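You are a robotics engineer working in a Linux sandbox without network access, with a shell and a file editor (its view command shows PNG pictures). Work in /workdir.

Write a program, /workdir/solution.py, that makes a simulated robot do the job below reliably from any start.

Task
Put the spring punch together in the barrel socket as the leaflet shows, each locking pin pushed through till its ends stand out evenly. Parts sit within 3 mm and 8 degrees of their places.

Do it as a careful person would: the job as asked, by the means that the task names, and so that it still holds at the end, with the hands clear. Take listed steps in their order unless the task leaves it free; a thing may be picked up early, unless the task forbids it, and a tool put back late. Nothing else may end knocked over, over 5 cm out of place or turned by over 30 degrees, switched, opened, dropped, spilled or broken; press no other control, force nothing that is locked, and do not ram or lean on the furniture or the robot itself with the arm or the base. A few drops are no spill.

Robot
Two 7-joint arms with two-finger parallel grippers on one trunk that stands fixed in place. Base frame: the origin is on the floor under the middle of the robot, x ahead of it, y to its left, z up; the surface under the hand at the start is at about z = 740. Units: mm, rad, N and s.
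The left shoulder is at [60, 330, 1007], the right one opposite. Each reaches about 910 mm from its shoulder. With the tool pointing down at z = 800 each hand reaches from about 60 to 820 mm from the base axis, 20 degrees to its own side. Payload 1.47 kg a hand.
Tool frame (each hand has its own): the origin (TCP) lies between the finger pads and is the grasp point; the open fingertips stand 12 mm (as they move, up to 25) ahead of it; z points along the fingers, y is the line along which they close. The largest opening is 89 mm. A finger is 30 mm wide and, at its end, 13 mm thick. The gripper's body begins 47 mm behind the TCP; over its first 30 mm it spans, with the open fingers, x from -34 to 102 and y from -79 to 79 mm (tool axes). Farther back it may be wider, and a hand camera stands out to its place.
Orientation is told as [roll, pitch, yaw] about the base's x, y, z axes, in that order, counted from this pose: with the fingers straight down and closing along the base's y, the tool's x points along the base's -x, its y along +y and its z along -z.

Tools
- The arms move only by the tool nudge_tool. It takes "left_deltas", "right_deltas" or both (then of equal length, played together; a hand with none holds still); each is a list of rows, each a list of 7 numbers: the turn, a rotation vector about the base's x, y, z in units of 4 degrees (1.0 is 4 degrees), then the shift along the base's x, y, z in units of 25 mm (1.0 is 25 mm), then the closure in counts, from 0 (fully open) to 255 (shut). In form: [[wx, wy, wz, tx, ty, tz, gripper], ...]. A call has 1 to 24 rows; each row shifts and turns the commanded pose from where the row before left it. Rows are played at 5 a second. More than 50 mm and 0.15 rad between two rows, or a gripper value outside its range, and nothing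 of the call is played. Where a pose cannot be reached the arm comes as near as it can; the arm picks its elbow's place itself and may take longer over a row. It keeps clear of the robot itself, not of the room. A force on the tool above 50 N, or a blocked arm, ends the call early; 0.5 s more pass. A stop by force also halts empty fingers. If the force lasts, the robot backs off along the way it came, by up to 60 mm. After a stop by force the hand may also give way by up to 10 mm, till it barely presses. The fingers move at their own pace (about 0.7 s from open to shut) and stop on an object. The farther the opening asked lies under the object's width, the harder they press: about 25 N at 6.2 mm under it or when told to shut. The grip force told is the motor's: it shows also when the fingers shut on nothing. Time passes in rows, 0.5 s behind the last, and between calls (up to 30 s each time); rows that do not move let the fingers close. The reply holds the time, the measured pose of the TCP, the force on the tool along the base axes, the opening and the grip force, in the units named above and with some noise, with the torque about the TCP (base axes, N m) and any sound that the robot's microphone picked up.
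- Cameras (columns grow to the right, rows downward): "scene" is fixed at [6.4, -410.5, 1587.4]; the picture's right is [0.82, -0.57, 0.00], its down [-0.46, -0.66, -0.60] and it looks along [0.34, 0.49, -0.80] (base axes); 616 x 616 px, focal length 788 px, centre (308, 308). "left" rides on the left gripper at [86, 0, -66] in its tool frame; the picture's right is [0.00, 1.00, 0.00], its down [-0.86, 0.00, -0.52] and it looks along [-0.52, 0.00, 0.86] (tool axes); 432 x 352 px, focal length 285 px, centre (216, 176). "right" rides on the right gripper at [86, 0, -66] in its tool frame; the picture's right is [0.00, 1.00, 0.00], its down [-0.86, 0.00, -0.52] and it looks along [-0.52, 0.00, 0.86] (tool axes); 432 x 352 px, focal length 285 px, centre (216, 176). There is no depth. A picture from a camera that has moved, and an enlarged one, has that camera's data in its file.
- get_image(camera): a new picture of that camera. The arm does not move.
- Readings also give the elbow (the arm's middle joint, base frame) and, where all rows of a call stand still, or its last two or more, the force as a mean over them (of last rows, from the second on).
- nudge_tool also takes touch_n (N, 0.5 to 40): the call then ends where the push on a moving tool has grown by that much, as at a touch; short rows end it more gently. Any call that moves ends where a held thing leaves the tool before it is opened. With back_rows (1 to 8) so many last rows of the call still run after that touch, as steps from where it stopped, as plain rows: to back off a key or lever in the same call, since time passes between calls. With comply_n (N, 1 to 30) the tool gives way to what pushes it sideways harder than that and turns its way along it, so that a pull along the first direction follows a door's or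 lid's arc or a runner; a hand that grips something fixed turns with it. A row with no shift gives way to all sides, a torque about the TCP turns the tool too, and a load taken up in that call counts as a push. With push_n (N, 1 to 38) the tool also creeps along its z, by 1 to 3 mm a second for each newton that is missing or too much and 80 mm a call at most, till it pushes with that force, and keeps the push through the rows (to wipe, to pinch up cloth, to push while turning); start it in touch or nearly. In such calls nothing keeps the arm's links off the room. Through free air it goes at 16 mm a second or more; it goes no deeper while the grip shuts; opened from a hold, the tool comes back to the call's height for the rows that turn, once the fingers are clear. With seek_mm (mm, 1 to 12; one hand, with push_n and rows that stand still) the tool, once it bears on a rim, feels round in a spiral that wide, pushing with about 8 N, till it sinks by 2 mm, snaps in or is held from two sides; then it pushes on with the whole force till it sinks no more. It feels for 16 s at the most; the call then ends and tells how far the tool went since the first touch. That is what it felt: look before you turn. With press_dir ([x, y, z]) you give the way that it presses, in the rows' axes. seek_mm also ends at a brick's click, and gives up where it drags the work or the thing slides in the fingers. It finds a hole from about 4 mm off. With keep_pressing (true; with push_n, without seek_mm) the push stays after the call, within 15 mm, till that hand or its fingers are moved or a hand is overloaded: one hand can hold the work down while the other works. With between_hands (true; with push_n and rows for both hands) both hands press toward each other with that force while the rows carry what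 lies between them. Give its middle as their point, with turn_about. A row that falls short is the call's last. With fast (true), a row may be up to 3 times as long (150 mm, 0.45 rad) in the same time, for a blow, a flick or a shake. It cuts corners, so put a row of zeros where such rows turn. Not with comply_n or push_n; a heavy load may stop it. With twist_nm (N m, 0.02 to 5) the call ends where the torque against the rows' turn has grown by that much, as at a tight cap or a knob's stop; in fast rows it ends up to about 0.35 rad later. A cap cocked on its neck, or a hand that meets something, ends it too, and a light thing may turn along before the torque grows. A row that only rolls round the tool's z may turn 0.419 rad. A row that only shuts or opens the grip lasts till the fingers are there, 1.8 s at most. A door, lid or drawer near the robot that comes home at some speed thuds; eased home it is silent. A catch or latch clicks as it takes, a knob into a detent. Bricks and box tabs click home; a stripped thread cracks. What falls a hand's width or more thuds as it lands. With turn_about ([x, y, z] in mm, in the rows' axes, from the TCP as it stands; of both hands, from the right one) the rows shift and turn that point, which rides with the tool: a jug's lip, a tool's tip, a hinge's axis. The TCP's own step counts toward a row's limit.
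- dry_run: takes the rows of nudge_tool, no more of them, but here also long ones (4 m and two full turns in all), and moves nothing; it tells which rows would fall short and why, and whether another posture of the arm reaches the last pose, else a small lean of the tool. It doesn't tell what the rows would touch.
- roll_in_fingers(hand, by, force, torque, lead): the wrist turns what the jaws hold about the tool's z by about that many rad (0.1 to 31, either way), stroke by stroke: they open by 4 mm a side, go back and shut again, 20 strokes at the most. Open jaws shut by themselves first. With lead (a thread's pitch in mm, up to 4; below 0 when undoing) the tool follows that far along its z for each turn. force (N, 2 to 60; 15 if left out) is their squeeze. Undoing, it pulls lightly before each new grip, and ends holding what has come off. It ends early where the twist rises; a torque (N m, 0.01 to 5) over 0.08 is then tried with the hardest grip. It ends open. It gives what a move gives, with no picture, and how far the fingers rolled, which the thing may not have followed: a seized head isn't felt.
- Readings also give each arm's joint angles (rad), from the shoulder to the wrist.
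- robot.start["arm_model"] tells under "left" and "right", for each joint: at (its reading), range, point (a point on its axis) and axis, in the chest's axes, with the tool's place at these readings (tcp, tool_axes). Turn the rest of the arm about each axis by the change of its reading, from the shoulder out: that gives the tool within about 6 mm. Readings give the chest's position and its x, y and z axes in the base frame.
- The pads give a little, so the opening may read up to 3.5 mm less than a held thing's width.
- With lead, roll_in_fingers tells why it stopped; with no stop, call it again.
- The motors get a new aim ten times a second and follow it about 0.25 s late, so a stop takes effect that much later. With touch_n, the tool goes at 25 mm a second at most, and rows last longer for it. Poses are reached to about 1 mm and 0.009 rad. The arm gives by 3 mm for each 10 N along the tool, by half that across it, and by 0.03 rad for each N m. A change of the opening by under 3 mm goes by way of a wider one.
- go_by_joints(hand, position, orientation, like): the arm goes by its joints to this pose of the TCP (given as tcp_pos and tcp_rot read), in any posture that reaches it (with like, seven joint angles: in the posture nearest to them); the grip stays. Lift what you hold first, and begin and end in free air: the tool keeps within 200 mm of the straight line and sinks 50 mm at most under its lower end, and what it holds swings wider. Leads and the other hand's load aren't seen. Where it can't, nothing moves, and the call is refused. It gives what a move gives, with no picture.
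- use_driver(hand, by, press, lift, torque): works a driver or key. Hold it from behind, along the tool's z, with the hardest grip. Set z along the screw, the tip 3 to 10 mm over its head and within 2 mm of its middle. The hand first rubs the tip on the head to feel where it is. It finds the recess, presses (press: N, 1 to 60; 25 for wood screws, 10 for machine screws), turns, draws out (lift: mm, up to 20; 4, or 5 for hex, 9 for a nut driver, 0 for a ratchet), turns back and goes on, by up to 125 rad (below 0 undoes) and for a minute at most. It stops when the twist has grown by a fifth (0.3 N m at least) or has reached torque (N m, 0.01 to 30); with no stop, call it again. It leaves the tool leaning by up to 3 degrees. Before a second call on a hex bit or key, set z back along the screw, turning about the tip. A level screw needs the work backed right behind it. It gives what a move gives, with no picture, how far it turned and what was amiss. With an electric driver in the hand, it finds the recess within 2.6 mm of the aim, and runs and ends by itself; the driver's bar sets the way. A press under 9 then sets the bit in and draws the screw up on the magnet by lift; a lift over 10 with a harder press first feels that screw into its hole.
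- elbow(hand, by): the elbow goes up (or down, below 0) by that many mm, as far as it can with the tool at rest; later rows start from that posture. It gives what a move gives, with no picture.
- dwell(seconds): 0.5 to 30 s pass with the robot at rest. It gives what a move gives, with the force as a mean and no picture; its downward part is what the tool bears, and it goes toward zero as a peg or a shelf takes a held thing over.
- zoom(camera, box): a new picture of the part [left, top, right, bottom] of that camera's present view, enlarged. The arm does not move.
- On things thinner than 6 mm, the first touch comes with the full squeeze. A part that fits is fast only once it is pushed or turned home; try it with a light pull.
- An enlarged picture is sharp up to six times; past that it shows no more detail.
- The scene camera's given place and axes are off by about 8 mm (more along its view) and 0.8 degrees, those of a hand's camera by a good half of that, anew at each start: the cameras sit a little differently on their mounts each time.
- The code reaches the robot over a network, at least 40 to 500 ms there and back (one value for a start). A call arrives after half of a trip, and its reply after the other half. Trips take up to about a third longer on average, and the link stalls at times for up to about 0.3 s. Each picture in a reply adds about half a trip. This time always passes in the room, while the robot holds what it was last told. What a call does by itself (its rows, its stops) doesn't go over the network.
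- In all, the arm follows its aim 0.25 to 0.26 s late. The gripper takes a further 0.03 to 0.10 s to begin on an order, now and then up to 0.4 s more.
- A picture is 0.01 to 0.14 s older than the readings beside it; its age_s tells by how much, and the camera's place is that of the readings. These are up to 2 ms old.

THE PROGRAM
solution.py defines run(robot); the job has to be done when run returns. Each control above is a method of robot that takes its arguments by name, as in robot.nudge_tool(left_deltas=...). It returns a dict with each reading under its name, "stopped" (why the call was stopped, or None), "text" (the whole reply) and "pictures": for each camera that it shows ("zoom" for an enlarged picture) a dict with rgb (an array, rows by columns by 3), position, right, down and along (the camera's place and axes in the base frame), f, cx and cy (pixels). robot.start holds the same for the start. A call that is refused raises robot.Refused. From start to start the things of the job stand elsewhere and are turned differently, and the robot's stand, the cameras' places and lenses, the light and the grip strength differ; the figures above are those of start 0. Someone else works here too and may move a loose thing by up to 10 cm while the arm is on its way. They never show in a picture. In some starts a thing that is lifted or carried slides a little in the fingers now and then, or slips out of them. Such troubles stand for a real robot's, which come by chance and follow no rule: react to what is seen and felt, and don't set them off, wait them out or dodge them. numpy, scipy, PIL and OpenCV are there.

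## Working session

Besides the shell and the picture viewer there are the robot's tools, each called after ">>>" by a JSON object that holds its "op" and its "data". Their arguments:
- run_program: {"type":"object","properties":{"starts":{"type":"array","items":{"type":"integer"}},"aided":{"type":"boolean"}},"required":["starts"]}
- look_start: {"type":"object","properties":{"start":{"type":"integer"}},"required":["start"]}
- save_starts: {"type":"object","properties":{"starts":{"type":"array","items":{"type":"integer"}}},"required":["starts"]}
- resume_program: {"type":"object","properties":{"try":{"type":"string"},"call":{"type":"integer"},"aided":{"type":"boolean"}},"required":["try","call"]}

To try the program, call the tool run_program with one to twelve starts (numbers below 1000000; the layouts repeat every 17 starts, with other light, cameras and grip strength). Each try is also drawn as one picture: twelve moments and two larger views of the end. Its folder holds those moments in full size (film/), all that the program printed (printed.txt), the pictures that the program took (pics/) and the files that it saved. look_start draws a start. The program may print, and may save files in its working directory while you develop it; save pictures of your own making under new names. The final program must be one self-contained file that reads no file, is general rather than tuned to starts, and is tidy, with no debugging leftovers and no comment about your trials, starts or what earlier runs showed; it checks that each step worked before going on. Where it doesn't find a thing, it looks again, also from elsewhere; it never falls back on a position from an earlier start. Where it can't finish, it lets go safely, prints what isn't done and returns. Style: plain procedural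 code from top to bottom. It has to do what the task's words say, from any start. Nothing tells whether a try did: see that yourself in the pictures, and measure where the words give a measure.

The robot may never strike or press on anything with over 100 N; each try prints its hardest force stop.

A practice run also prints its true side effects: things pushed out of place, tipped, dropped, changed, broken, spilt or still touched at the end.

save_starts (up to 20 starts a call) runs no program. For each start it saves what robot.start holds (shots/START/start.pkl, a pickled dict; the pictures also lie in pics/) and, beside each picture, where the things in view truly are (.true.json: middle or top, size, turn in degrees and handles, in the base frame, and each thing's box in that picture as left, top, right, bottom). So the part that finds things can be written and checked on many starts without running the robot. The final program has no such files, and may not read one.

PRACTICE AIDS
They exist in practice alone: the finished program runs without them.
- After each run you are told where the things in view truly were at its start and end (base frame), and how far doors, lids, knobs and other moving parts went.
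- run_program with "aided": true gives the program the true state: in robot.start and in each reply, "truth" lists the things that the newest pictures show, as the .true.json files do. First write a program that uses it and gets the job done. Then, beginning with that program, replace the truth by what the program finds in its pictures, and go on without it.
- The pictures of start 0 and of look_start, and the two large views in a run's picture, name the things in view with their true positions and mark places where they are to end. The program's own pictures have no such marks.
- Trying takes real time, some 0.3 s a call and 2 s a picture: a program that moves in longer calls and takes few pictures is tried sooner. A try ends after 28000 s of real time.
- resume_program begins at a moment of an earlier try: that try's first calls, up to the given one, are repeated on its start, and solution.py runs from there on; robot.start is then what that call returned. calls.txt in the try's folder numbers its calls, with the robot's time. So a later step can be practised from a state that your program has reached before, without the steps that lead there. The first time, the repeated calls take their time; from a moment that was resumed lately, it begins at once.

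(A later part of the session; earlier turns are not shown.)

```bash
cd /workdir && cat src/e_act.py
```

```text
# ---------------------------------------------------------------- taking hold

# How far from its top a part is gripped where it stands, and where it lies; how much of a pin is gripped.
GRIP_DEPTH = {"barrel": 36, "return spring": 14, "plunger": 36, "outer spring": 30, "collar": 7}
LYING_GRIP = {"barrel": 36, "return spring": 7, "plunger": 48, "outer spring": 13, "collar": 4}
PIN_BITE = 8.0
YAWS = np.arange(24) * np.pi / 12


def in_tool(part, place, axes):
    return moved(part, axes.T, -place @ axes)


def in_room(hand):
    """Where the part in this hand is now."""
    place, axes = pose_now(hand)
    return moved(cell.held[hand], axes, place)


def height_of(part):
    return part_points(part)[:, 2].max()


def ways_up(part):
    """The part as it is and, where both its ends are alike, turned end for end."""
    return [part] if part.kind in DRILLED else [part, new_part(part.kind, part.middle, -part.axis)]


def corner_grip(point, height, yaw, pitch):
    """A pitched grip that holds a point so high over the ground with the lowest corner of the pads."""
    axes = tool_axes(yaw, pitch)
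    corner = point - (height - 0.6) * Z + height * (1 / np.tan(pitch) - np.tan(pitch)) / 2 * heading(yaw)
    return corner - axes @ [-16, 0, 25], axes


def grips(part, to_fit):
    """Ways to take a part, to fit it or only to move it: the part as it is meant, TCP, tool axes and a cost."""
    radius, length = SIZE[part.kind]
    for way in ways_up(part):
        bearing = azimuth(way.axis)
        if way.axis[2] > 0.7 and part.kind != "pin":
            for pitch in (0.0, 0.3, 0.55, 0.85):
                for yaw in YAWS:
                    axes = tool_axes(yaw, pitch)
                    place = top_of(way) - GRIP_DEPTH[part.kind] * Z - 25 * axes[:, 2]
                    if part.kind == "collar" and pitch:
                        place = corner_grip(top_of(way) - 4 * Z, 4, yaw, pitch)[0]
                    lean = turn(swing(Z, way.axis))
                    place, axes = top_of(way) + lean @ (place - top_of(way)), lean @ axes
                    askew = 0 if way.bore is None else way.bore @ axes[:, 1]
                    yield way, place, axes, 4 * pitch + 15 * abs(axes[2, 1]) + 12 * askew ** 2
        elif way.axis[2] > -0.7:
            if part.kind == "pin":
                axes = turn(swing(heading(bearing), way.axis)) @ tool_axes(bearing + np.pi)
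                yield way, way.middle - axes @ [16 + length / 2 - PIN_BITE, 0, 25.4 - radius], axes, 0.0
            else:
                for pitch in (0.8, 0.95, 0.6):
                    point = top_of(way) - LYING_GRIP[part.kind] * way.axis
                    yield way, *corner_grip(point, radius - 0.7, bearing, pitch), 5 * abs(pitch - 0.8)
            if not to_fit:
                for along in {"plunger": (18,), "pin": (0, 14)}.get(part.kind, (0,)):
                    point = way.middle + along * way.axis
                    for yaw in (bearing, bearing + np.pi):
                        yield way, point + (25.6 - radius) * Z, tool_axes(yaw), 0.5
                        for pitch in (0.45, 0.8, 1.0):
                            yield way, *corner_grip(point, radius, yaw, pitch), 1 + 2 * pitch


def opening_for(part):
    return 2 * SIZE[part.kind][0] + (9 if part.kind == "pin" else 14)


def grip_room(hand, part, place, axes):
    """The least clearance of a grip, where the fingers may come close to what the part rests on."""
    others = obstacles([part])
    fingers = place + finger_points(opening_for(part)) @ axes.T
    fingers = fingers[fingers[:, 2] > part_points(part)[:, 2].min() + 3]
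    return min(room_at(hand, place, axes, obstacles()) - 3, gap(fingers + 3 * Z, others))


def choose_grip(parts, hands, goals):
    """The best part, hand and grip with which one of the goals, if any are given, can be reached; or None."""
    options = [(cost + strain(hand, place, axes), part, way, hand, place, axes)
               for part in parts for way, place, axes, cost in grips(part, goals is not None) for hand in hands]
    best, least = None, np.inf
    for cost, part, way, hand, place, axes in sorted(options, key=lambda option: option[0]):
        if cost >= least:
            break
        room = grip_room(hand, part, place, axes)
        cost += max(0, 9 - room) ** 2 / 6
        if room < 0.5 or cost >= least or room_at(hand, place + 70 * Z, axes, obstacles()) < 3:
            continue
        if goals is None or choose_goal(hand, goals(in_tool(way, place, axes)), [part]) is not None:
            best, least = Record(part=part, way=way, hand=hand, place=place, axes=axes), cost
    return best


def choose_goal(hand, goals, without=(), routed=False):
    """The least awkward goal (TCP, tool axes, way in, cost) that is in reach and clear, or None."""
    solids, others = obstacles(without), obstacles([*without, *cell.fitted])
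    best, least = None, np.inf
    for cost, place, axes, way in sorted(((cost + strain(hand, place, axes), place, axes, way)
                                          for place, axes, way, cost in goals), key=lambda option: option[0]):
        if cost >= least:
            break
        room = min(room_at(hand, place, axes, solids), room_at(hand, place - way, axes, solids),
                   gap(place + finger_points(36) @ axes.T + 2 * Z, others))
        cost += max(0, 12 - room) ** 2 / 12
        if room > 3 and cost < least and not (routed and find_route(hand, place - way, axes, 8) is None):
            best, least = (place, axes, way), cost
    return best


def go_before(hand, goals):
    """Take the hand to where the way into the best of these goals begins; gives that goal."""
    goal = choose_goal(hand, goals, routed=cell.held[hand] is not None)
    if goal is None:
        raise NoWay("the %s hand cannot get to its goal" % hand)
    place, axes, way = goal
    travel(hand, place - way, axes)
    settle(hand, place - way, axes, tolerance=1.5)
    cell.retreat[hand] = place - way
    return place, axes


def take(kind, goals):
    """Pick up a part of this kind so that it can be brought to one of its goals; gives the hand."""
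    for _ in range(4):
        parts = [part for part in cell.loose if part.kind == kind]
        if not parts:
            raise Setback("the %s is not to be seen" % kind)
        for part in parts:
            examine(part)
        upset = kind == "barrel" and not stands(parts[0])
        wanted = (lambda held: rest_poses(held, Z)) if upset else goals
        grip = choose_grip(parts, HANDS, wanted)
        if grip is None:
            move_aside(parts, wanted)
            continue
        pick_up(grip, wanted)
        if not upset:
            return grip.hand
        put_down(grip.hand, Z, goals)
    raise Setback("no way to take the " + kind)


def move_aside(parts, goals):
    """Move one of these parts to where a grip that suits the goals is possible, or else what hems it in."""
    grip = choose_grip(parts, HANDS, None)
    if grip is None:
        grip, goals = choose_grip(hindrances(parts), HANDS, None), None
    if grip is None:
        raise Setback("no way to take the " + parts[0].kind)
    examine(grip.part)
    pick_up(grip, None)
    put_down(grip.hand, in_room(grip.hand).axis, goals)


def hindrances(parts):
    """The loose parts without which one of these could be taken."""
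    everything, found = cell.loose, []
    for other in everything:
        if other.kind not in ("plunger", "return spring", parts[0].kind):
            cell.loose = [part for part in everything if part is not other]
            found += [other] * (choose_grip(parts, HANDS, None) is not None)
    cell.loose = everything
    return found


def hemmed_in(part):
    """Whether the punch, once it stands in the socket, will keep the hands from this part."""
    cell.fitted = [new_part(kind, on_axis(level)) for kind, level in STEPS if kind != "pin"]
    grip = choose_grip([part], HANDS, goals_for(part.kind, SEATED[part.kind]))
    cramped = grip is None or grip_room(grip.hand, part, grip.place, grip.axes) < 3
    cell.fitted = []
    return cramped


def make_room(again):
    """Move away the small parts that lie too close to the socket."""
    if again:
        survey()
    for _ in range(5):
        parts = [part for part in cell.loose if part.kind in ("pin", "collar", "outer spring")
                 and np.linalg.norm(part.middle - cell.socket) < 110 and hemmed_in(part)]
        if not parts:
            return
        examine(parts[0])
        move_aside(parts[:1], goals_for(parts[0].kind, SEATED[parts[0].kind]))


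def free_spots():
    """Places on the bench with room all round, the handiest first."""
    spots = cell.socket + [(x, y, 0) for x in np.arange(-100, 201, 30) for y in np.arange(-300, 301, 30)]
    spots = spots[ndimage.map_coordinates(cell.inland, (spots[:, :2] - cell.corner).T, order=0) >= 60]
    room = np.min([distance_to(solid, spots + level * Z) for solid in obstacles() for level in (5, 60, 140)], axis=0)
    room = np.minimum(room, np.linalg.norm(spots - cell.socket, axis=1) - 60)
    cost = np.linalg.norm(spots - [max(cell.socket[0], 420), 0, cell.bench], axis=1) - 6 * np.minimum(room, 80)
    return spots[np.argsort(cost)][:15]


def rest_poses(held, axis, spots=None):
    """Goals that set the held part down, upright or lying as this direction of its axis says."""
    upright = abs(axis[2]) > 0.7
    level = turn(swing(DOWN @ held.axis, Z if upright else heading(azimuth(DOWN @ held.axis)))) @ DOWN
    height = SIZE[held.kind][1] / 2 if upright else SIZE[held.kind][0]
    return [(spot + height * Z - turn(yaw * Z) @ level @ held.middle, turn(yaw * Z) @ level, -30 * Z, 0.0)
            for spot in (free_spots()[:4] if spots is None else spots) for yaw in YAWS[::3]]


def put_down(hand, axis, goals):
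    """Set the held part down on a free spot, from which it can be taken to one of the goals, if any are given."""
    held = cell.held[hand]
    for spot in free_spots():
        for option in sorted(rest_poses(held, axis, [spot]), key=lambda option: strain(hand, *option[:2])):
            part = moved(held, option[1], option[0])
            if choose_goal(hand, [option], routed=True) is None:
                continue
            if goals is None or choose_grip([part], HANDS, goals) is not None:
                set_down(hand, *go_before(hand, [option]))
                return
    raise Setback("no free spot for the " + held.kind)


def set_down(hand, place, axes):
    """Lower the hand to about this pose till the part is borne, and let go of it."""
    if not creep(hand, place + 8 * Z, axes, (place[2] + 8 - pose_now(hand)[0][2]) * Z, 25, 4):
        creep(hand, place - 6 * Z, axes, -14 * Z, 14, 1.5)
    part = in_room(hand)
    cell.loose.append(grounded(part, 6))
    let_go(hand, max(height_of(part) + 50 - pose_now(hand)[0][2], 25) * Z)


def put_back(hand):
    """Set the held part down where it was taken or, if there is no way there, under the hand."""
    place, axes = cell.origin[hand]
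    try:
        travel(hand, place + 65 * Z, axes, margin=4)
    except NoWay:
        place, axes = pose_now(hand)
        place = place - (part_points(in_room(hand))[:, 2].min() - cell.bench) * Z
    set_down(hand, place, axes)


def pick_up(grip, goals):
    """Look at the part once more from over the grip, take hold of it and lift it clear."""
    hand, part, kind = grip.hand, grip.part, grip.part.kind
    above = height_of(part) - grip.place[2] + 40
    travel(hand, grip.place + (above + 25) * Z, grip.axes, afresh=True)
    set_opening(hand, max(opening_for(part), 40))
    for _ in range(3):
        if np.linalg.norm(turn_vector(grip.axes @ cell.aim[hand][1].T)) > 0.2:
            travel(hand, grip.place + above * Z, grip.axes, margin=5)
        settle(hand, grip.place + above * Z, grip.axes, tolerance=3)
        last_look(hand, part)
        grip = choose_grip([part], [hand], goals)
        if grip is None:
            raise Setback("no way to take the " + kind)
        if np.linalg.norm(turn_vector(grip.axes @ cell.aim[hand][1].T)) < 0.2:
            break
    set_opening(hand, opening_for(part))
    settle(hand, grip.place + above * Z, grip.axes, tolerance=1.2)
    cell.retreat[hand] = grip.place + above * Z
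    flat = kind == "collar" or not stands(part)
    if not creep(hand, grip.place + 4 * Z, grip.axes, -(above - 4) * Z, 18, 6):
        creep(hand, grip.place - flat * 1.5 * Z, grip.axes, -4 * Z, 6, 1.5)
    if pose_now(hand)[0][2] > grip.place[2] + 2.5:
        raise Setback("the fingers came down on something at the " + kind)
    set_opening(hand, 0)
    if not has_grip(hand, kind):
        raise Setback("the fingers missed the " + kind)
    cell.origin[hand] = pose_now(hand)
    held = cell.held[hand] = in_tool(grip.way, *cell.origin[hand])
    held.middle[1] = held.axis[1] = 0
    held.sag = seeming_sag(hand) if is_tall(part) else None
    cell.loose = [other for other in cell.loose if other is not part]
    lift = max(cell.bench + 62 - part_points(part)[:, 2].min(), 20) if stands(part) and kind in IN_STAND else 20
    slide(hand, cell.aim[hand][0] + lift * Z, pace=8)
    cell.retreat[hand] = None
    check_hold(hand)


def seeming_sag(hand):
    """How much lower than it should be the camera shows the top of the upright part in the hand."""
    part = in_room(hand)
    view = take_view(hand, *aim_at(part))
    return max(np.arange(-6, 34.0), key=lambda sag: mean_strength(
        part_outline(moved(part, np.eye(3), -sag * Z), view.place), view, 0.6))


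def check_hold(hand):
    """Allow for it if an upright barrel or plunger has slid down between the fingers."""
    held = cell.held[hand]
    if held.sag is not None:
        slid = seeming_sag(hand) - held.sag
        if slid > 2:
            held.middle = held.middle - slid * held.axis


def let_go(hand, away):
    """Open the fingers a little and draw the hand back."""
    held, cell.held[hand] = cell.held[hand], None
    set_opening(hand, opening_for(held) - 2)
    slide(hand, cell.aim[hand][0] + away, pace=10)
```

```bash
cd /workdir && cat src/f_fit.py src/g_run.py src/z_dev.py
```

```text
# ---------------------------------------------------------------- fitting the upright parts

# The height over the bench of a part's middle where it meets the rim of what takes it.
MEETS = {"barrel": 72.5, "return spring": 119, "plunger": 121, "outer spring": 177, "collar": 162}

# Where a part does not go in at once, it is tried at these offsets (mm, mm) and turns (rad).
TRIALS = ([(0, 0, 0)] + [(*(1.4 * heading(step * np.pi / 3))[:2], 0) for step in (0, 3, 1, 4, 2, 5)]
          + [(0, 0, 0.09), (0, 0, -0.09)]
          + [(*(2.6 * heading(step * np.pi / 3 + 0.5))[:2], 0.04 * (-1) ** step) for step in range(6)])


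def on_axis(level):
    """The point of the punch's axis at this height over the bench, by the socket and the tops that were seen."""
    x, y, z = np.transpose([cell.socket] + [top_of(part) for part in cell.fitted if part.kind in DRILLED])
    return np.array([np.interp(cell.bench + level, z, x), np.interp(cell.bench + level, z, y), cell.bench + level])


def level_of(part):
    return part.middle[2] - cell.bench


def goals_for(kind, level):
    """What gives the goals of a held part of this kind whose place is at this height."""
    return (lambda held: pin_poses(held, level)) if kind == "pin" else seat_poses


def release_level(held):
    """Where a part is let go: in its place, but for the return spring, which the fingers cannot follow down."""
    if held.kind != "return spring":
        return SEATED[held.kind]
    return 96 - max(((finger_points(10) - held.middle) @ held.axis).min(), -12)


def seat_poses(held):
    """Goals that hold a part upright over its place, with its cross hole, if known, along the plate."""
    level = release_level(held)
    way = (level - MEETS[held.kind] - 25 - POINT_LENGTH * (held.kind == "plunger")) * Z
    upright = turn(swing(DOWN @ held.axis, Z)) @ DOWN
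    yaws = YAWS if held.bore is None else cell.line - azimuth(upright @ held.bore) + np.array([0, np.pi])
    return [(on_axis(level) - turn(yaw * Z) @ upright @ held.middle, turn(yaw * Z) @ upright, way, 0.0) for yaw in yaws]


def lower_in(hand, axes, mouth):
    """Lower the held part through this mouth till it touches something. True if it has gone in."""
    held = cell.held[hand]
    rim, seat = MEETS[held.kind], release_level(held)

    def place_at(level):
        return np.array([*mouth[:2], cell.bench + level]) - axes @ held.middle
    now = level_of(in_room(hand))
    settle(hand, place_at(now), axes, tolerance=1.5 if now > rim + 7 else 0.7)
    for level, stride, pace, force in ((rim + 3, 14, 4, 4), (rim - 5, 2.7, 1.3, 6), (seat + 3, 14, 3.5, 6),
                                       (seat - 2, 5, 1.5, 3)):
        if creep(hand, place_at(level), axes, (level - now) * Z, stride, pace, force) if level < now else False:
            return level_of(in_room(hand)) < rim - 15
        if level > rim and now > rim + 7:
            settle(hand, place_at(level), axes, tolerance=0.7)
        now = min(now, level)
    return True


def fit_upright(part):
    """Fetch a part of this kind and lower it into this part's place."""
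    hand = take(part.kind, seat_poses)
    axes = go_before(hand, seat_poses(cell.held[hand]))[1]
    check_hold(hand)
    mouth = on_axis(MEETS[part.kind])
    for x, y, spin in TRIALS:
        if lower_in(hand, turn(spin * Z) @ axes, mouth + [x, y, 0]):
            break
        slide(hand, cell.aim[hand][0] + 5 * Z, pace=5)
    else:
        raise Setback("the %s does not go in" % part.kind)
    cell.fitted.append(part)
    let_go(hand, max(max(map(height_of, cell.fitted)) + 55 - cell.aim[hand][0][2], 20) * Z)


def bore_light():
    """How light it is down the barrel, where the dark coils of the return spring are to lie."""
    view = look_round(on_axis(80), 60, [[tool_axes(yaw, CAMERA_LEAN) for yaw in YAWS[::6]]], 150)[0]
    rings = np.array([arc_edge("light", on_axis(62), Z, X, radius)[1] for radius in (6, 7, 8)])
    return sample(view.shades["light"], project(view, rings)).mean()


def is_in_place(part):
    """Whether the cameras show this part in the punch; if so, its pose is corrected."""
    if part.kind == "pin":
        return find_pin(part)
    if part.kind == "return spring":
        return bore_light() < cell.empty_bore - 0.35
    views = close_views(part)
    found = refit(part, views, (1.5, 1.5, 2), (0, 0, 0), (5, 3, 1.5))
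    if seen(found, views) < 0.15 or np.linalg.norm(found.middle - part.middle) > 4.5:
        return False
    if part.kind in DRILLED:
        part.middle = refit(part, views, (1.5, 1.5, 0), (0, 0, 0), (4, 2, 1.2)).middle
        part.bore = find_bore(part, views)
    return True


def confirm(part):
    if not is_in_place(part):
        raise Setback("the %s is not in its place" % part.kind)


def line_up(plunger):
    """Turn the plunger till its slot and its hole run along the socket's plate, as the barrel's holes do."""
    for _ in range(4):
        error = 0.5 if plunger.bore is None else wrap(azimuth(plunger.bore) - cell.line, np.pi)
        if abs(error) < 0.075:
            return
        twist(plunger, -error)
        confirm(plunger)
    raise Setback("the plunger does not line up")


def hand_for(goals_of):
    """A hand that can reach one of the goals which this gives for it; best the one that is already out."""
    for hand in sorted(HANDS, key=is_parked):
        if choose_goal(hand, goals_of(hand)) is not None:
            return hand
    raise NoWay("neither hand gets to the punch")


def twist(part, angle):
    """Grip the top of a fitted part and turn it by this angle."""
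    place = top_of(part) + 4 * Z

    def goals_of(hand):
        return [(place, tool_axes(yaw), -40 * Z, 0.0) for yaw in YAWS
                if all(room_at(hand, place, tool_axes(yaw + share * angle), obstacles()) > 8 for share in (0.5, 1))
                and abs(posture_for(hand, place, tool_axes(yaw + angle / 2))[6]) < 2.9 - abs(angle) / 2]
    hand = hand_for(goals_of)
    axes = go_before(hand, goals_of(hand))[1]
    set_opening(hand, opening_for(part))
    if creep(hand, place, axes, -40 * Z, 20, 8):
        raise Setback("the fingers came down on the " + part.kind)
    settle(hand, place, axes)
    # The joints' play is taken up before the fingers shut.
    slide(hand, place, turn(np.sign(angle) * 0.02 * Z) @ axes)
    set_opening(hand, 0)
    cell.aim[hand] = place, axes = pose_now(hand)
    slide(hand, place, turn(angle * Z) @ axes)
    set_opening(hand, opening_for(part))
    slide(hand, place + 45 * Z, pace=10)


# ---------------------------------------------------------------- fitting the pins

# A pin that is being pushed lies so against the side of the shut fingertips.
PUSHER = new_part("pin", np.array([35.0, 0, 21]), X)


def is_lower(level):
    return level < SEATED["outer spring"]


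def host_radius(level):
    """The radius of what the pin at this height goes through."""
    return SIZE["barrel" if is_lower(level) else "plunger"][0]


def pin_poses(held, level, signs=(1, -1)):
    """Goals that hold a pin in its place; at the lower pin the hand has to lean clear of the plunger."""
    goals = []
    for direction in np.outer(signs, heading(cell.line)):
        flat = tool_axes(azimuth(direction) + np.pi)
        for roll in (0.95, -0.95, 1.1, -1.1) if is_lower(level) else (0.0, 0.5, -0.5):
            axes = turn(roll * direction) @ turn(swing(flat @ held.axis, direction)) @ flat
            goals.append((on_axis(level) - axes @ held.middle, axes, 46 * direction, 2 * abs(roll)))
    return goals


def fit_pin(pin):
    """Fetch a pin, feel it into the cross hole at this pin's place, let go and push it through."""
    level = level_of(pin)
    hand = take("pin", goals_for("pin", level))
    place, axes = go_before(hand, pin_poses(cell.held[hand], level))
    direction, radius = axes @ cell.held[hand].axis, host_radius(level)
    for across, up, _ in [trial for trial in TRIALS if trial[2] == 0 or trial[0] != 0]:
        offset = across * np.cross(Z, direction) + up * Z
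        mouth = place + offset - (radius + SIZE["pin"][1] / 2) * direction
        settle(hand, mouth - 7 * direction, axes, tolerance=1.5)
        if not creep(hand, mouth - 2 * direction, axes, 5 * direction, 5, 2.5):
            settle(hand, mouth - 2 * direction, axes, tolerance=0.6)
            if not creep(hand, mouth + 7 * direction, axes, 9 * direction, 3, 1.0):
                creep(hand, mouth + (radius + 15) * direction, axes, (radius + 8) * direction, 6, 1.5, force=4)
        depth = (pose_now(hand)[0] - mouth) @ direction
        if depth > (2 * radius - 1.5 if is_lower(level) else 12):
            break
        slide(hand, cell.aim[hand][0] - (max(depth, 0) + 6) * direction, pace=4)
    else:
        raise Setback("the pin does not go in")
    cell.fitted.append(pin)
    let_go(hand, -22 * direction)
    push_pin(hand, on_axis(level) + offset - axes @ PUSHER.middle, axes, direction)


def push_pin(hand, place, axes, direction):
    """Push a pin with the side of the shut fingertips till the hand is at this place, and draw back."""
    set_opening(hand, 0)
    way = ((place - pose_now(hand)[0]) @ direction) * direction
    settle(hand, place - way, axes, tolerance=1.5)
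    creep(hand, place, axes, way, 4, 1.5, force=8)
    slide(hand, cell.aim[hand][0] - 16 * direction, pace=8)


def stub_outlines(level, excess, eye):
    """For each end that shows of a pin that lies by excess off the middle: its two flanks and its end."""
    outlines = []
    for side in (1, -1):
        out, reach = side * heading(cell.line), SIZE["pin"][1] / 2 + side * excess - CHAMFER["pin"]
        if reach > host_radius(level) + 1.5:
            outlines.append(rod_outline("steel", on_axis(level) + reach * out,
                                        on_axis(level) + (host_radius(level) + 1) * out, 3, eye, True)[:3])
    return outlines


def find_pin(pin):
    """Whether a pin's ends show at its cross hole; if so, its middle is put where they tell."""
    level = level_of(pin)
    views = look_round(on_axis(level), 95, [[tool_axes(cell.line + side)] for side in (-np.pi / 2, np.pi / 2)], 190)

    def strength(excess):
        return np.mean([sum(mean_strength(stub[2:], view, 0.5) for stub in stub_outlines(level, excess, view.place))
                        for view in views])
    excesses = np.arange(-24, 24.1, 0.25)
    strengths = np.array([strength(excess) for excess in excesses])
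    best = excesses[strengths.argmax()]
    excess = excesses[(strengths > 0.9 * strengths.max()) & (abs(excesses - best) < 2)].mean()
    if support(lambda view: sum(stub_outlines(level, excess, view.place), []), views) < 0.1:
        return False
    pin.middle = on_axis(level) + excess * heading(cell.line)
    return True


def even_out(pin):
    """Push the end that stands out farther, till both stand out evenly."""
    level, overshoot = level_of(pin), 0.0
    for tolerance in (1.3, 1.3, 1.6, 2.0, 2.4):
        excess = (pin.middle - on_axis(level)) @ heading(cell.line)
        if abs(excess) < tolerance:
            return
        direction = -np.sign(excess) * heading(cell.line)
        goals = [(place, axes, (abs(excess) + 12) * direction, cost)
                 for place, axes, _, cost in pin_poses(PUSHER, level, [-np.sign(excess)])]
        hand = hand_for(lambda hand: goals)
        set_opening(hand, 0)
        place, axes = go_before(hand, goals)
        push_pin(hand, place - overshoot * direction, axes, direction)
        confirm(pin)
        overshoot = np.clip(overshoot + 0.7 * (pin.middle - on_axis(level)) @ direction, -3, 3)
    raise Setback("the pin does not stand out evenly")


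# ---------------------------------------------------------------- the job

def begin(robot):
    start = robot.start
    cell.robot, cell.reading = robot, start
    cell.chest = np.array([0.0, 0.0, start["chest position"][2]])
    cell.model = {hand: {key: np.array(value, float) for key, value in start["arm_model"][hand].items()}
                  for hand in HANDS}
    cell.focal = {hand: start["pictures"][hand]["f"] for hand in HANDS}
    cell.aim = {hand: pose_now(hand) for hand in HANDS}
    cell.closure = dict.fromkeys(HANDS, 0.0)
    cell.held, cell.origin, cell.retreat = (dict.fromkeys(HANDS) for _ in range(3))
    cell.bench, cell.overviews = 740.0, 0
    cell.loose, cell.fitted, cell.missed = [], [], []
    cell.fixtures = {"robot": [rod(shoulder(hand) - 270 * Z, shoulder(hand) + 70 * Z, 70) for hand in HANDS]
                     + [rod(np.array([-95.0, 0, 740]), np.array([-95.0, 0, 1600]), 40)]}


def clear_hands(again=False):
    """Draw the hands back from whatever they were doing, put down what they hold, and park them."""
    rest(1.0)
    for hand in HANDS:
        cell.aim[hand] = pose_now(hand)
        if cell.held[hand] is not None and not has_grip(hand, cell.held[hand].kind):
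            cell.held[hand] = None
        if cell.held[hand] is None and cell.closure[hand] == SHUT and grip_width(hand) > 2:
            set_opening(hand, grip_width(hand) + 10)
        if cell.retreat[hand] is not None:
            slide(hand, cell.retreat[hand], pace=6, touch_n=12)
        if cell.held[hand] is not None:
            put_back(hand)
        park(hand)


def do_step(number, again):
    """Do one of the leaflet's steps and check it; after a setback, first see how things stand."""
    kind, level = STEPS[number]
    del cell.fitted[number:]
    part = new_part(kind, on_axis(level), heading(cell.line) if kind == "pin" else Z)
    if again:
        cell.fitted.append(part)
        if not is_in_place(part):
            cell.fitted.pop()
            survey()
    if len(cell.fitted) == number:
        (fit_pin if kind == "pin" else fit_upright)(part)
        confirm(part)
    if kind == "barrel":
        cell.empty_bore = bore_light()
    elif kind == "plunger":
        line_up(part)
    elif kind == "pin":
        even_out(part)


def check_lower_pin(again):
    """See that the later steps have left the lower pin as it was."""
    pin = next(part for part in cell.fitted if part.kind == "pin")
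    confirm(pin)
    even_out(pin)


def persist(task, *arguments):
    """Carry out a task, anew after each setback. True once it is done."""
    for attempt in range(8):
        try:
            if attempt:
                clear_hands()
            task(*arguments, again=attempt > 0)
            return True
        except (Setback, cell.robot.Refused) as setback:
            print("Setback:", setback)
    return False


def run(robot):
    begin(robot)
    tasks = ([("park the hands", clear_hands), ("find the socket and the parts", get_bearings),
              ("make room round the socket", make_room)]
             + [("fit the %s (step %d)" % (kind, number + 1), do_step, number) for number, (kind, _) in enumerate(STEPS)]
             + [("check the lower pin", check_lower_pin)])
    while tasks and persist(*tasks[0][1:]):
        tasks.pop(0)
    persist(clear_hands)
    print("Not done: " + "; ".join(task[0] for task in tasks) if tasks else "The punch is assembled.")


# ================================================================ DEV: records and comparisons with the truth
import pickle, time, traceback, sys
np.set_printoptions(precision=1, suppress=True, linewidth=200)
NAMES = {"drilled barrel": "barrel", "return spring": "return spring", "pointed plunger": "plunger",
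         "locking pin": "pin", "outer spring": "outer spring", "brass collar": "collar"}
DEV = Record(n=0, truth=[], calls=0, log=None, scores=[], t0=time.process_time())
_G = globals()


def log(*a):
    if DEV.log is None: DEV.log = open("log.txt", "w")
    print("[%d t%.0f v%d]" % (DEV.calls, cell.reading["time_s"], DEV.n), *a, file=DEV.log, flush=True)


class Spy:
    def __init__(self, robot):
        self.r, self.start, self.Refused = robot, robot.start, robot.Refused
    def __getattr__(self, name):
        def call(**kw):
            r = getattr(self.r, name)(**kw)
            DEV.calls += 1
            if r.get("truth") is not None: DEV.truth = r["truth"]
            if r.get("stopped") and "as much as was asked" not in r["stopped"]: log("   STOP", r["stopped"][:110])
            for l in r["text"].split("\n"):
                if any(w in l.lower() for w in ("sound", "heard", "thud", "click", "short")): log("   NOTE", l[:200])
            return r
        return call


def versus(part):
    c = [t for t in DEV.truth if NAMES.get(t["name"]) == part.kind]
    if not c: return "%s at %s (no truth)" % (part.kind, part.middle)
    t = min(c, key=lambda t: np.linalg.norm(part.middle - t["centre"]))
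    s = "%s at %s err %s tilt %.0f/%s" % (part.kind, part.middle, part.middle - t["centre"], np.degrees(np.arccos(min(1, abs(part.axis[2])))), t["tilt"])
    if part.bore is not None: s += " bore err %.1f" % np.degrees(wrap(azimuth(part.bore) - np.radians(t["yaw"]), np.pi))
    if part.kind == "pin": s += " yaw err %.1f" % np.degrees(wrap(azimuth(part.axis) - np.radians(t["yaw"]), np.pi))
    elif not stands(part): s += " yaw err %.1f" % np.degrees(wrap(azimuth(part.axis) - np.radians(t["yaw"] - 90)))
    return s


def after(name):
    def deco(f):
        inner = _G[name]
        def outer(*a, **k):
            try:
                r = inner(*a, **k)
            except Setback as e:
                if name in ("examine", "last_look"): log("  ", name, "FAILED", versus(a[-1]), DEV.scores[-1:], getattr(DEV, "ms", 0))
                raise
            f(r, *a, **k)
            return r
        _G[name] = outer
    return deco


@after("take_view")
def _(view, hand, target, width):
    DEV.n += 1
    f = sys._getframe(); names = []
    while f: names.append(f.f_code.co_name); f = f.f_back
    tag = next((n for n in names if n in ("overview", "examine", "last_look", "seeming_sag", "bore_light", "find_pin", "is_in_place", "get_bearings")), "view")
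    d = {k: v for k, v in vars(view).items() if k not in ("shades", "hidden")}
    d["rgb"] = cv2.imencode(".png", view.rgb, [cv2.IMWRITE_PNG_COMPRESSION, 1])[1]
    d.update(tag=tag, truth=DEV.truth, held=cell.held[hand] and dict(vars(cell.held[hand])), call=DEV.calls, target=target,
             socket=getattr(cell, "socket", None), line=getattr(cell, "line", None), corner=cell.corner, mount=dict(cell.mount),
             fitted=[dict(vars(p)) for p in cell.fitted], loose=[dict(vars(p)) for p in cell.loose])
    pickle.dump(d, open("v%03d_%s.pkl" % (DEV.n, tag.replace("_", "")), "wb"))
    if tag == "overview":
        DEV.all = getattr(DEV, "all", {}); DEV.all.update({(t["name"], tuple(t["centre"])): t for t in DEV.truth})


@after("support")
def _(r, *a, **k): DEV.scores = DEV.scores[-3:] + [round(float(r), 2)]
@after("mean_strength")
def _(r, *a, **k): DEV.ms = round(float(r), 2)
@after("seen")
def _(r, *a, **k): DEV.seen = round(float(r), 2)
@after("find_part")
def _(r, views, kind):
    DEV.truth = list(DEV.all.values())
    log("   stock", kind + " NONE" if r is None else versus(r), r and "%.2f" % seen(r, views))
@after("take_stock")
def _(r, views): log("  stock done", r, len(views), list(cell.fixtures), "cpu %.0f" % (time.process_time() - DEV.t0))
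@after("survey")
def _(r): DEV.all = {}
@after("get_bearings")
def _(r, again): DEV.all = {}; dump()
@after("calibrate")
def _(r, views, give, reaches): log("  calibrate", len(views), "%.2f" % r, cell.socket, "%.2f" % np.degrees(cell.line), *[(m * [1, 1, 1, 1e3, 1e3, 1e3]) for m in cell.mount.values()])
@after("examine")
def _(r, part): log("   examine", versus(part), DEV.seen)
@after("last_look")
def _(r, hand, part): log("   last look", hand, versus(part), DEV.ms)
@after("seeming_sag")
def _(r, hand): log("   sag", r, versus(in_room(hand)))
@after("pick_up")
def _(r, grip, goals): log("   picked", grip.hand, grip.part.kind, cell.held[grip.hand].middle, cell.held[grip.hand].axis * 57.3, "yaw %.0f" % np.degrees(yaw_and_tilt(pose_now(grip.hand)[1])[0]), "w", grip_width(grip.hand))
@after("set_down")
def _(r, hand, place, axes): log("   set down", cell.loose[-1].kind, cell.loose[-1].middle)
@after("creep")
def _(r, hand, place, *a, **k):
    if r: log("    touch", "short by", place - pose_now(hand)[0], cell.reading[hand + "_force"], cell.held[hand] and in_room(hand).middle)
@after("lower_in")
def _(r, hand, axes, mouth): log("   lower_in", r, mouth, in_room(hand).middle)
@after("bore_light")
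def _(r): log("   bore light %.2f" % r)
@after("is_in_place")
def _(r, part): log("  in place", r, versus(part), DEV.seen, DEV.scores[-1:], "off axis", part.middle - on_axis(level_of(part)))
@after("twist")
def _(r, part, angle): log("   twisted %.0f" % np.degrees(angle))


def dump():
    pickle.dump({k: v for k, v in vars(cell).items() if k not in ("robot", "reading", "inland")}, open("cell_%03d.pkl" % DEV.calls, "wb"))


_persist = persist
def persist(task, *arguments):
    def wrapped(*a, again):
        log("==", task.__name__, *[STEPS[n][0] for n in a], "again" * again, "cpu %.0f" % (time.process_time() - DEV.t0))
        dump()
        try:
            if task is do_step and not again and NEGATIVES and a[0] in (3, 4, 5, 6):
                kind, level = STEPS[a[0]]
                p = new_part(kind, on_axis(level), heading(cell.line) if kind == "pin" else Z)
                log("  negative check:"); is_in_place(p)
            return task(*a, again=again)
        except Exception as e:
            log("SETBACK" if isinstance(e, Setback) else "ERROR " + traceback.format_exc(), e, "|", " < ".join(f.name for f in traceback.extract_tb(e.__traceback__)[::-1] if f.name not in ("outer", "wrapped")))
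            dump()
            raise
    return _persist(wrapped, *arguments)


NEGATIVES = True
_run = run
def run(robot):
    _run(Spy(robot))
    log("end", "cpu %.0f" % (time.process_time() - DEV.t0))
```

```bash
cd /workdir && cat dev/rec.py dev/show.py dev/off.py; ls runs | tail -30; for k in 119 121 125 133; do echo == $k; grep -E "bore err|twist" runs/020_start$k/log.txt; done
```

```text
"""offline access to recorded views"""
import pickle,glob,cv2,numpy as np,subprocess,os,sys
from types import SimpleNamespace as Record
np.set_printoptions(precision=2,suppress=True,linewidth=200)
def load(f):
    d=pickle.load(open(f,'rb')); d['rgb']=cv2.imdecode(d['rgb'],1); d['file']=f
    return Record(**d)
def views(run,*tags):
    return [load(f) for f in sorted(sum((glob.glob(f'{run}/v???_{t}.pkl') for t in tags),[]))]
RUNS=sorted(glob.glob('/workdir/runs/017_start*')+glob.glob('/workdir/runs/018_start*'))
"""show.py out cols scale gamma pkl..."""
import sys,pickle,cv2,numpy as np
from PIL import Image, ImageDraw
out=sys.argv[1]; cols=int(sys.argv[2]); sc=float(sys.argv[3]); g=float(sys.argv[4]); fs=sys.argv[5:]
ims=[]
for f in fs:
    d=pickle.load(open(f,'rb')); im=d['rgb'] if d['rgb'].ndim==3 else cv2.imdecode(d['rgb'],1)
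    im=((im/255.)**g*255).astype(np.uint8)
    i=Image.fromarray(im); i=i.resize((int(i.width*sc),int(i.height*sc)),Image.LANCZOS)
    ImageDraw.Draw(i).text((3,3),f.split('/')[-2][4:]+' '+f.split('/')[-1][:-4],fill=(255,255,0)); ims.append(i)
w=max(i.width for i in ims); h=max(i.height for i in ims)
W=Image.new('RGB',(w*cols,h*((len(ims)+cols-1)//cols)))
for k,i in enumerate(ims): W.paste(i,((k%cols)*w,(k//cols)*h))
W.save(out); print(W.size)
"""load the program's parts offline"""
import sys; sys.path.insert(0,'/workdir/dev')
from rec import *
def program(*parts):
    g={}
    for p in parts: exec(compile(open(f'/workdir/src/{p}.py').read(),f'/workdir/src/{p}.py','exec'),g)
    return g
from PIL import Image, ImageDraw
def overlay(g,view,outlines,scale=1,gamma=0.8,text=''):
    im=cv2.resize(((view.rgb/255.)**gamma*255).astype(np.uint8),None,fx=scale,fy=scale,interpolation=cv2.INTER_CUBIC)
    for o,col in zip(outlines,[(255,0,0),(0,255,0),(0,255,255),(255,0,255),(255,255,0)]*9):
        for e in o:
            for p in g['project'](view,e[1]):
                if np.all(np.abs(p)<3000): cv2.circle(im,(int(p[0]*scale*16-8),int(p[1]*scale*16-8)),14,col,-1,cv2.LINE_AA,4)
    cv2.putText(im,text or view.file[-38:-4],(3,12),0,0.4,(255,255,0),1)
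    return im
def sheet(ims,cols,out='/tmp/a.png'):
    h=max(i.shape[0] for i in ims); w=max(i.shape[1] for i in ims)
    W=np.zeros((h*((len(ims)+cols-1)//cols),w*cols,3),np.uint8)
    for k,i in enumerate(ims): W[k//cols*h:k//cols*h+i.shape[0],k%cols*w:k%cols*w+i.shape[1]]=i
    Image.fromarray(W).save(out)
CALS=pickle.load(open('/workdir/dev/cals.pkl','rb')) if os.path.exists('/workdir/dev/cals.pkl') else {}
def ready(g,V,cal=True):
    for v in V:
        run=os.path.dirname(v.file)
        v.place,v.axes=g['camera_pose'](v,CALS[run,v.hand][:6] if cal else np.zeros(6)); g['develop'](v)
    return V
def first_survey(run):
    return [v for v in views(run,'survey')][:8]
NAMES = {"drilled barrel": "barrel", "return spring": "return spring", "pointed plunger": "plunger","locking pin": "pin", "outer spring": "outer spring", "brass collar": "collar"}
def truths(V):
    tr={}
    for v in V:
        for t in v.truth: tr[t['name'],tuple(t['centre'])]=t
    return list(tr.values())
def versus(part,tr):
    c=[t for t in tr if NAMES.get(t['name'])==part.kind]
    if not c: return np.full(3,np.nan),None
    t=min(c,key=lambda t:np.linalg.norm(part.middle-t['centre']))
    return part.middle-t['centre'],t
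013_start0
013_start1
013_start5
014_start0
015_start2
016_start0
017_start0
017_start1
017_start2
017_start3
017_start5
017_start6
018_start106
018_start108
018_start109
018_start110
018_start111
018_start112
018_start113
018_start114
018_start115
018_start116
018_start117
018_start118
019_start109
019_start5
020_start119
020_start121
020_start125
020_start133
== 119
[105 t203 v31]    examine barrel at [448.8  72.5 782.5] err [-0.2 -0.5  0.5] tilt 0/0 bore err -0.6 0.93
[118 t222 v32]    last look left barrel at [448.5  72.  782.5] err [-0.5 -1.   0.5] tilt 0/0 bore err -0.6 0.88
[127 t234 v33]    sag -2.0 barrel at [448.9  72.  782.5] err [-0.1 -1.  -0.5] tilt 0/0 bore err -0.6
[130 t238 v34]    sag -2.0 barrel at [448.4  71.3 802.9] err [ 0.4 -0.7 -0.1] tilt 0/0 bore err -0.4
[136 t246 v35]    sag -2.0 barrel at [316.7 -10.1 838.3] err [-0.3 -1.1  0.3] tilt 0/0 bore err -0.3
[161 t283 v38]   in place True barrel at [317.6 -10.4 792.5] err [ 0.6 -0.4  0.5] tilt 0/0 bore err -0.5 0.92 [0.57] off axis [ 0.3 -0.1  0. ]
[227 t386 v47]    examine plunger at [375.6 103.7 816. ] err [ 0.6 -0.3  0. ] tilt 0/0 bore err 1.8 0.83
[236 t399 v48]    last look left plunger at [375.  103.3 816. ] err [ 0.  -0.7  0. ] tilt 0/0 bore err 1.8 0.85
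[249 t417 v49]    sag -1.0 plunger at [376.9 103.3 816. ] err [-0.1 -0.7  0. ] tilt 1/0 bore err 1.8
[252 t421 v50]    sag -1.0 plunger at [376.7 103.  870.7] err [-0.3 -0.  -0.3] tilt 1/0 bore err 1.9
[260 t431 v51]    sag -1.0 plunger at [316.7 -10.4 928.7] err [-0.3 -0.4 -0.3] tilt 1/1 bore err 2.6
[289 t476 v54]   in place True plunger at [317.  -10.9 828. ] err [-0.  -0.9  0. ] tilt 0/0 bore err 2.0 0.81 [0.55] off axis [-0.6 -0.5  0. ]
== 121
[175 t284 v39]    examine barrel at [458.6  11.3 782.5] err [0.6 0.3 0.5] tilt 0/0 bore err -44.1 0.76
[185 t300 v40]    last look left barrel at [457.7  11.7 782.5] err [-0.3  0.7  0.5] tilt 0/0 bore err -44.1 0.66
[196 t312 v41]    sag -1.0 barrel at [458.3  10.7 782.5] err [ 0.3 -0.3 -0.5] tilt 0/0 bore err -44.1
[199 t315 v42]    sag -1.0 barrel at [459.   12.  803.4] err [1.  1.  0.4] tilt 0/0 bore err -44.0
[205 t322 v43]    sag -1.0 barrel at [ 317.  -110.3  837.4] err [-0.   0.7 -0.6] tilt 0/0 bore err -44.0
[460 t618 v61]    examine barrel at [462.4  14.5 782.5] err [0.4 0.5 0.5] tilt 0/0 bore err 0.6 0.76
[470 t636 v62]    last look left barrel at [462.7  14.2 782.5] err [0.7 0.2 0.5] tilt 0/0 bore err 0.6 0.87
[481 t648 v63]    sag -2.0 barrel at [463.4  14.  782.5] err [ 0.4  0.  -0.5] tilt 0/0 bore err 0.6
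[484 t651 v64]    sag -2.0 barrel at [461.7  14.6 800.5] err [-0.3 -0.4 -1.5] tilt 0/0 bore err 0.6
[490 t657 v65]    sag -2.0 barrel at [ 316.9 -110.3  836.9] err [-0.1 -0.3 -1.1] tilt 0/0 bore err 1.1
[520 t692 v68]   in place True barrel at [ 317.2 -109.8  792.5] err [0.2 0.2 0.5] tilt 0/0 bore err 0.2 0.9 [0.7] off axis [0.2 0.1 0. ]
[577 t768 v77]    examine plunger at [350.6  43.9 816. ] err [ 0.6 -0.1  0. ] tilt 0/0 bore err -1.5 0.76
[587 t784 v78]    last look right plunger at [350.1  45.  816. ] err [0.1 1.  0. ] tilt 0/0 bore err -1.5 0.79
[598 t795 v79]    sag -2.0 plunger at [350.3  44.9 816. ] err [ 0.3 -0.1  0. ] tilt 1/0 bore err -1.5
[601 t798 v80]    sag 0.0 plunger at [349.7  45.8 872.5] err [-0.3  0.8  0.5] tilt 1/0 bore err -1.6
[607 t804 v81]    sag -2.0 plunger at [ 317.9 -110.7  929.6] err [-0.1  0.3  0.6] tilt 0/0 bore err -1.1
[641 t845 v84]   in place True plunger at [ 316.3 -109.5  828. ] err [-0.7  0.5  0. ] tilt 0/0 bore err -1.8 0.8 [0.41] off axis [-0.9  0.4  0. ]
== 125
[111 t183 v33]    examine barrel at [287.9  92.9 782.5] err [-0.1 -0.1  0.5] tilt 0/0 bore err -0.5 0.86
[121 t200 v34]    last look right barrel at [287.7  93.1 782.5] err [-0.3  0.1  0.5] tilt 0/0 bore err -0.5 0.82
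[125 t205 v35]    last look right barrel at [287.4  93.8 782.5] err [-0.6  0.8  0.5] tilt 0/0 bore err -0.5 0.78
[143 t223 v36]    sag 0.0 barrel at [287.5  93.5 782.5] err [-0.5 -0.5  0.5] tilt 0/0 bore err -0.5
[146 t225 v37]    sag 0.0 barrel at [286.9  94.3 802.4] err [-1.1  0.3  0.4] tilt 0/0 bore err -0.2
[192 t297 v41]    examine barrel at [520.2 199.9 782.5] err [ 0.2 -0.1  0.5] tilt 0/0 bore err 0.2 0.91
[201 t312 v42]    last look left barrel at [520.6 200.6 782.5] err [0.6 0.6 0.5] tilt 0/0 bore err 0.2 0.9
[210 t322 v43]    sag -1.0 barrel at [520.3 201.2 782.5] err [ 1.3  0.2 -0.5] tilt 0/0 bore err -0.8
[213 t325 v44]    sag -1.0 barrel at [521.  200.1 803.6] err [1.  0.1 0.6] tilt 0/0 bore err -0.8
[217 t332 v45]    sag -1.0 barrel at [317.3  -9.2 836.3] err [-0.7  0.8 -1.7] tilt 0/0 bore err -1.0
[244 t363 v48]   in place True barrel at [317.8 -10.2 792.5] err [ 0.8 -0.2  0.5] tilt 0/0 bore err 1.3 0.9 [0.65] off axis [ 0.2 -0.   0. ]
[305 t441 v57]    examine plunger at [345.5 156.9 816. ] err [-0.5 -0.1  0. ] tilt 0/0 bore err 1.5 0.75
[314 t451 v58]    last look left plunger at [345.6 157.1 816. ] err [-0.4  0.1  0. ] tilt 0/0 bore err 1.5 0.8
[323 t461 v59]    sag -2.0 plunger at [345.6 156.8 816.2] err [ 0.6 -0.2  0.2] tilt 0/0 bore err 1.5
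[326 t464 v60]    sag -1.0 plunger at [345.  157.1 871.4] err [-1.  -0.9  0.4] tilt 0/0 bore err 1.5
[330 t468 v61]    sag -1.0 plunger at [317.1 -10.5 929. ] err [-0.9 -1.5 -0. ] tilt 0/0 bore err 0.9
[359 t504 v64]   in place True plunger at [317.6 -10.3 828. ] err [-0.4 -0.3  0. ] tilt 0/0 bore err 1.3 0.59 [0.56] off axis [-0.2 -0.1  0. ]
== 133
[182 t277 v47]    examine barrel at [498.4  95.6 782.5] err [ 0.4 -0.4  0.5] tilt 0/0 bore err -2.2 0.4
[191 t288 v48]    last look left barrel at [499.3  96.5 782.5] err [1.3 0.5 0.5] tilt 0/0 bore err -2.2 0.56
[200 t298 v49]    sag -1.0 barrel at [499.8  96.  782.5] err [ 0.8  0.  -0.5] tilt 0/1 bore err -2.3
[203 t300 v50]    sag -2.0 barrel at [499.4  96.1 802.6] err [1.4 1.1 0.6] tilt 0/1 bore err -2.2
[211 t310 v51]    sag -1.0 barrel at [566.8  39.5 837.4] err [-1.2  0.5 -0.6] tilt 0/0 bore err -2.4
[243 t358 v54]   in place True barrel at [567.6  39.5 792.5] err [ 0.6 -0.5  0.5] tilt 0/0 bore err -1.3 0.92 [0.26] off axis [ 0.2 -0.2  0. ]
[313 t454 v63]    examine plunger at [654.5 121.7 816. ] err [ 0.5 -0.3  0. ] tilt 0/0 bore err -2.7 0.84
[322 t466 v64]    last look left plunger at [654.9 122.9 816. ] err [0.9 0.9 0. ] tilt 0/0 bore err -2.7 0.81
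[331 t476 v65]    sag -2.0 plunger at [654.6 123.  816. ] err [0.6 1.  0. ] tilt 0/0 bore err -2.7
[334 t479 v66]    sag -2.0 plunger at [653.9 121.7 871.8] err [-0.1 -0.3 -0.2] tilt 0/0 bore err -2.8
[338 t483 v67]    sag -1.0 plunger at [568.3  39.4 930.5] err [ 0.3  0.4 -0.5] tilt 0/0 bore err -2.9
[389 t554 v70]    twisted -29
[400 t574 v73]   in place True plunger at [567.5  39.6 828. ] err [-0.5 -0.4  0. ] tilt 0/0 bore err -5.0 0.65 [0.35] off axis [-0.  0.  0.]
[413 t590 v73]    twisted 31
[423 t603 v76]   in place True plunger at [567.4  38.6 828. ] err [ 0.4 -0.4  0. ] tilt 0/0 bore err -2.6 0.39 [0.16] off axis [-0.1 -0.9  0. ]
```

```bash
cd /workdir && ./py dev/show.py /tmp/a.png 3 1.0 0.8 runs/020_start121/v03[789]_*.pkl runs/020_start133/v06[89]_*.pkl runs/020_start133/v070_*.pkl runs/020_start133/v04[567]_*.pkl
```

```text
(1296, 1056)
```

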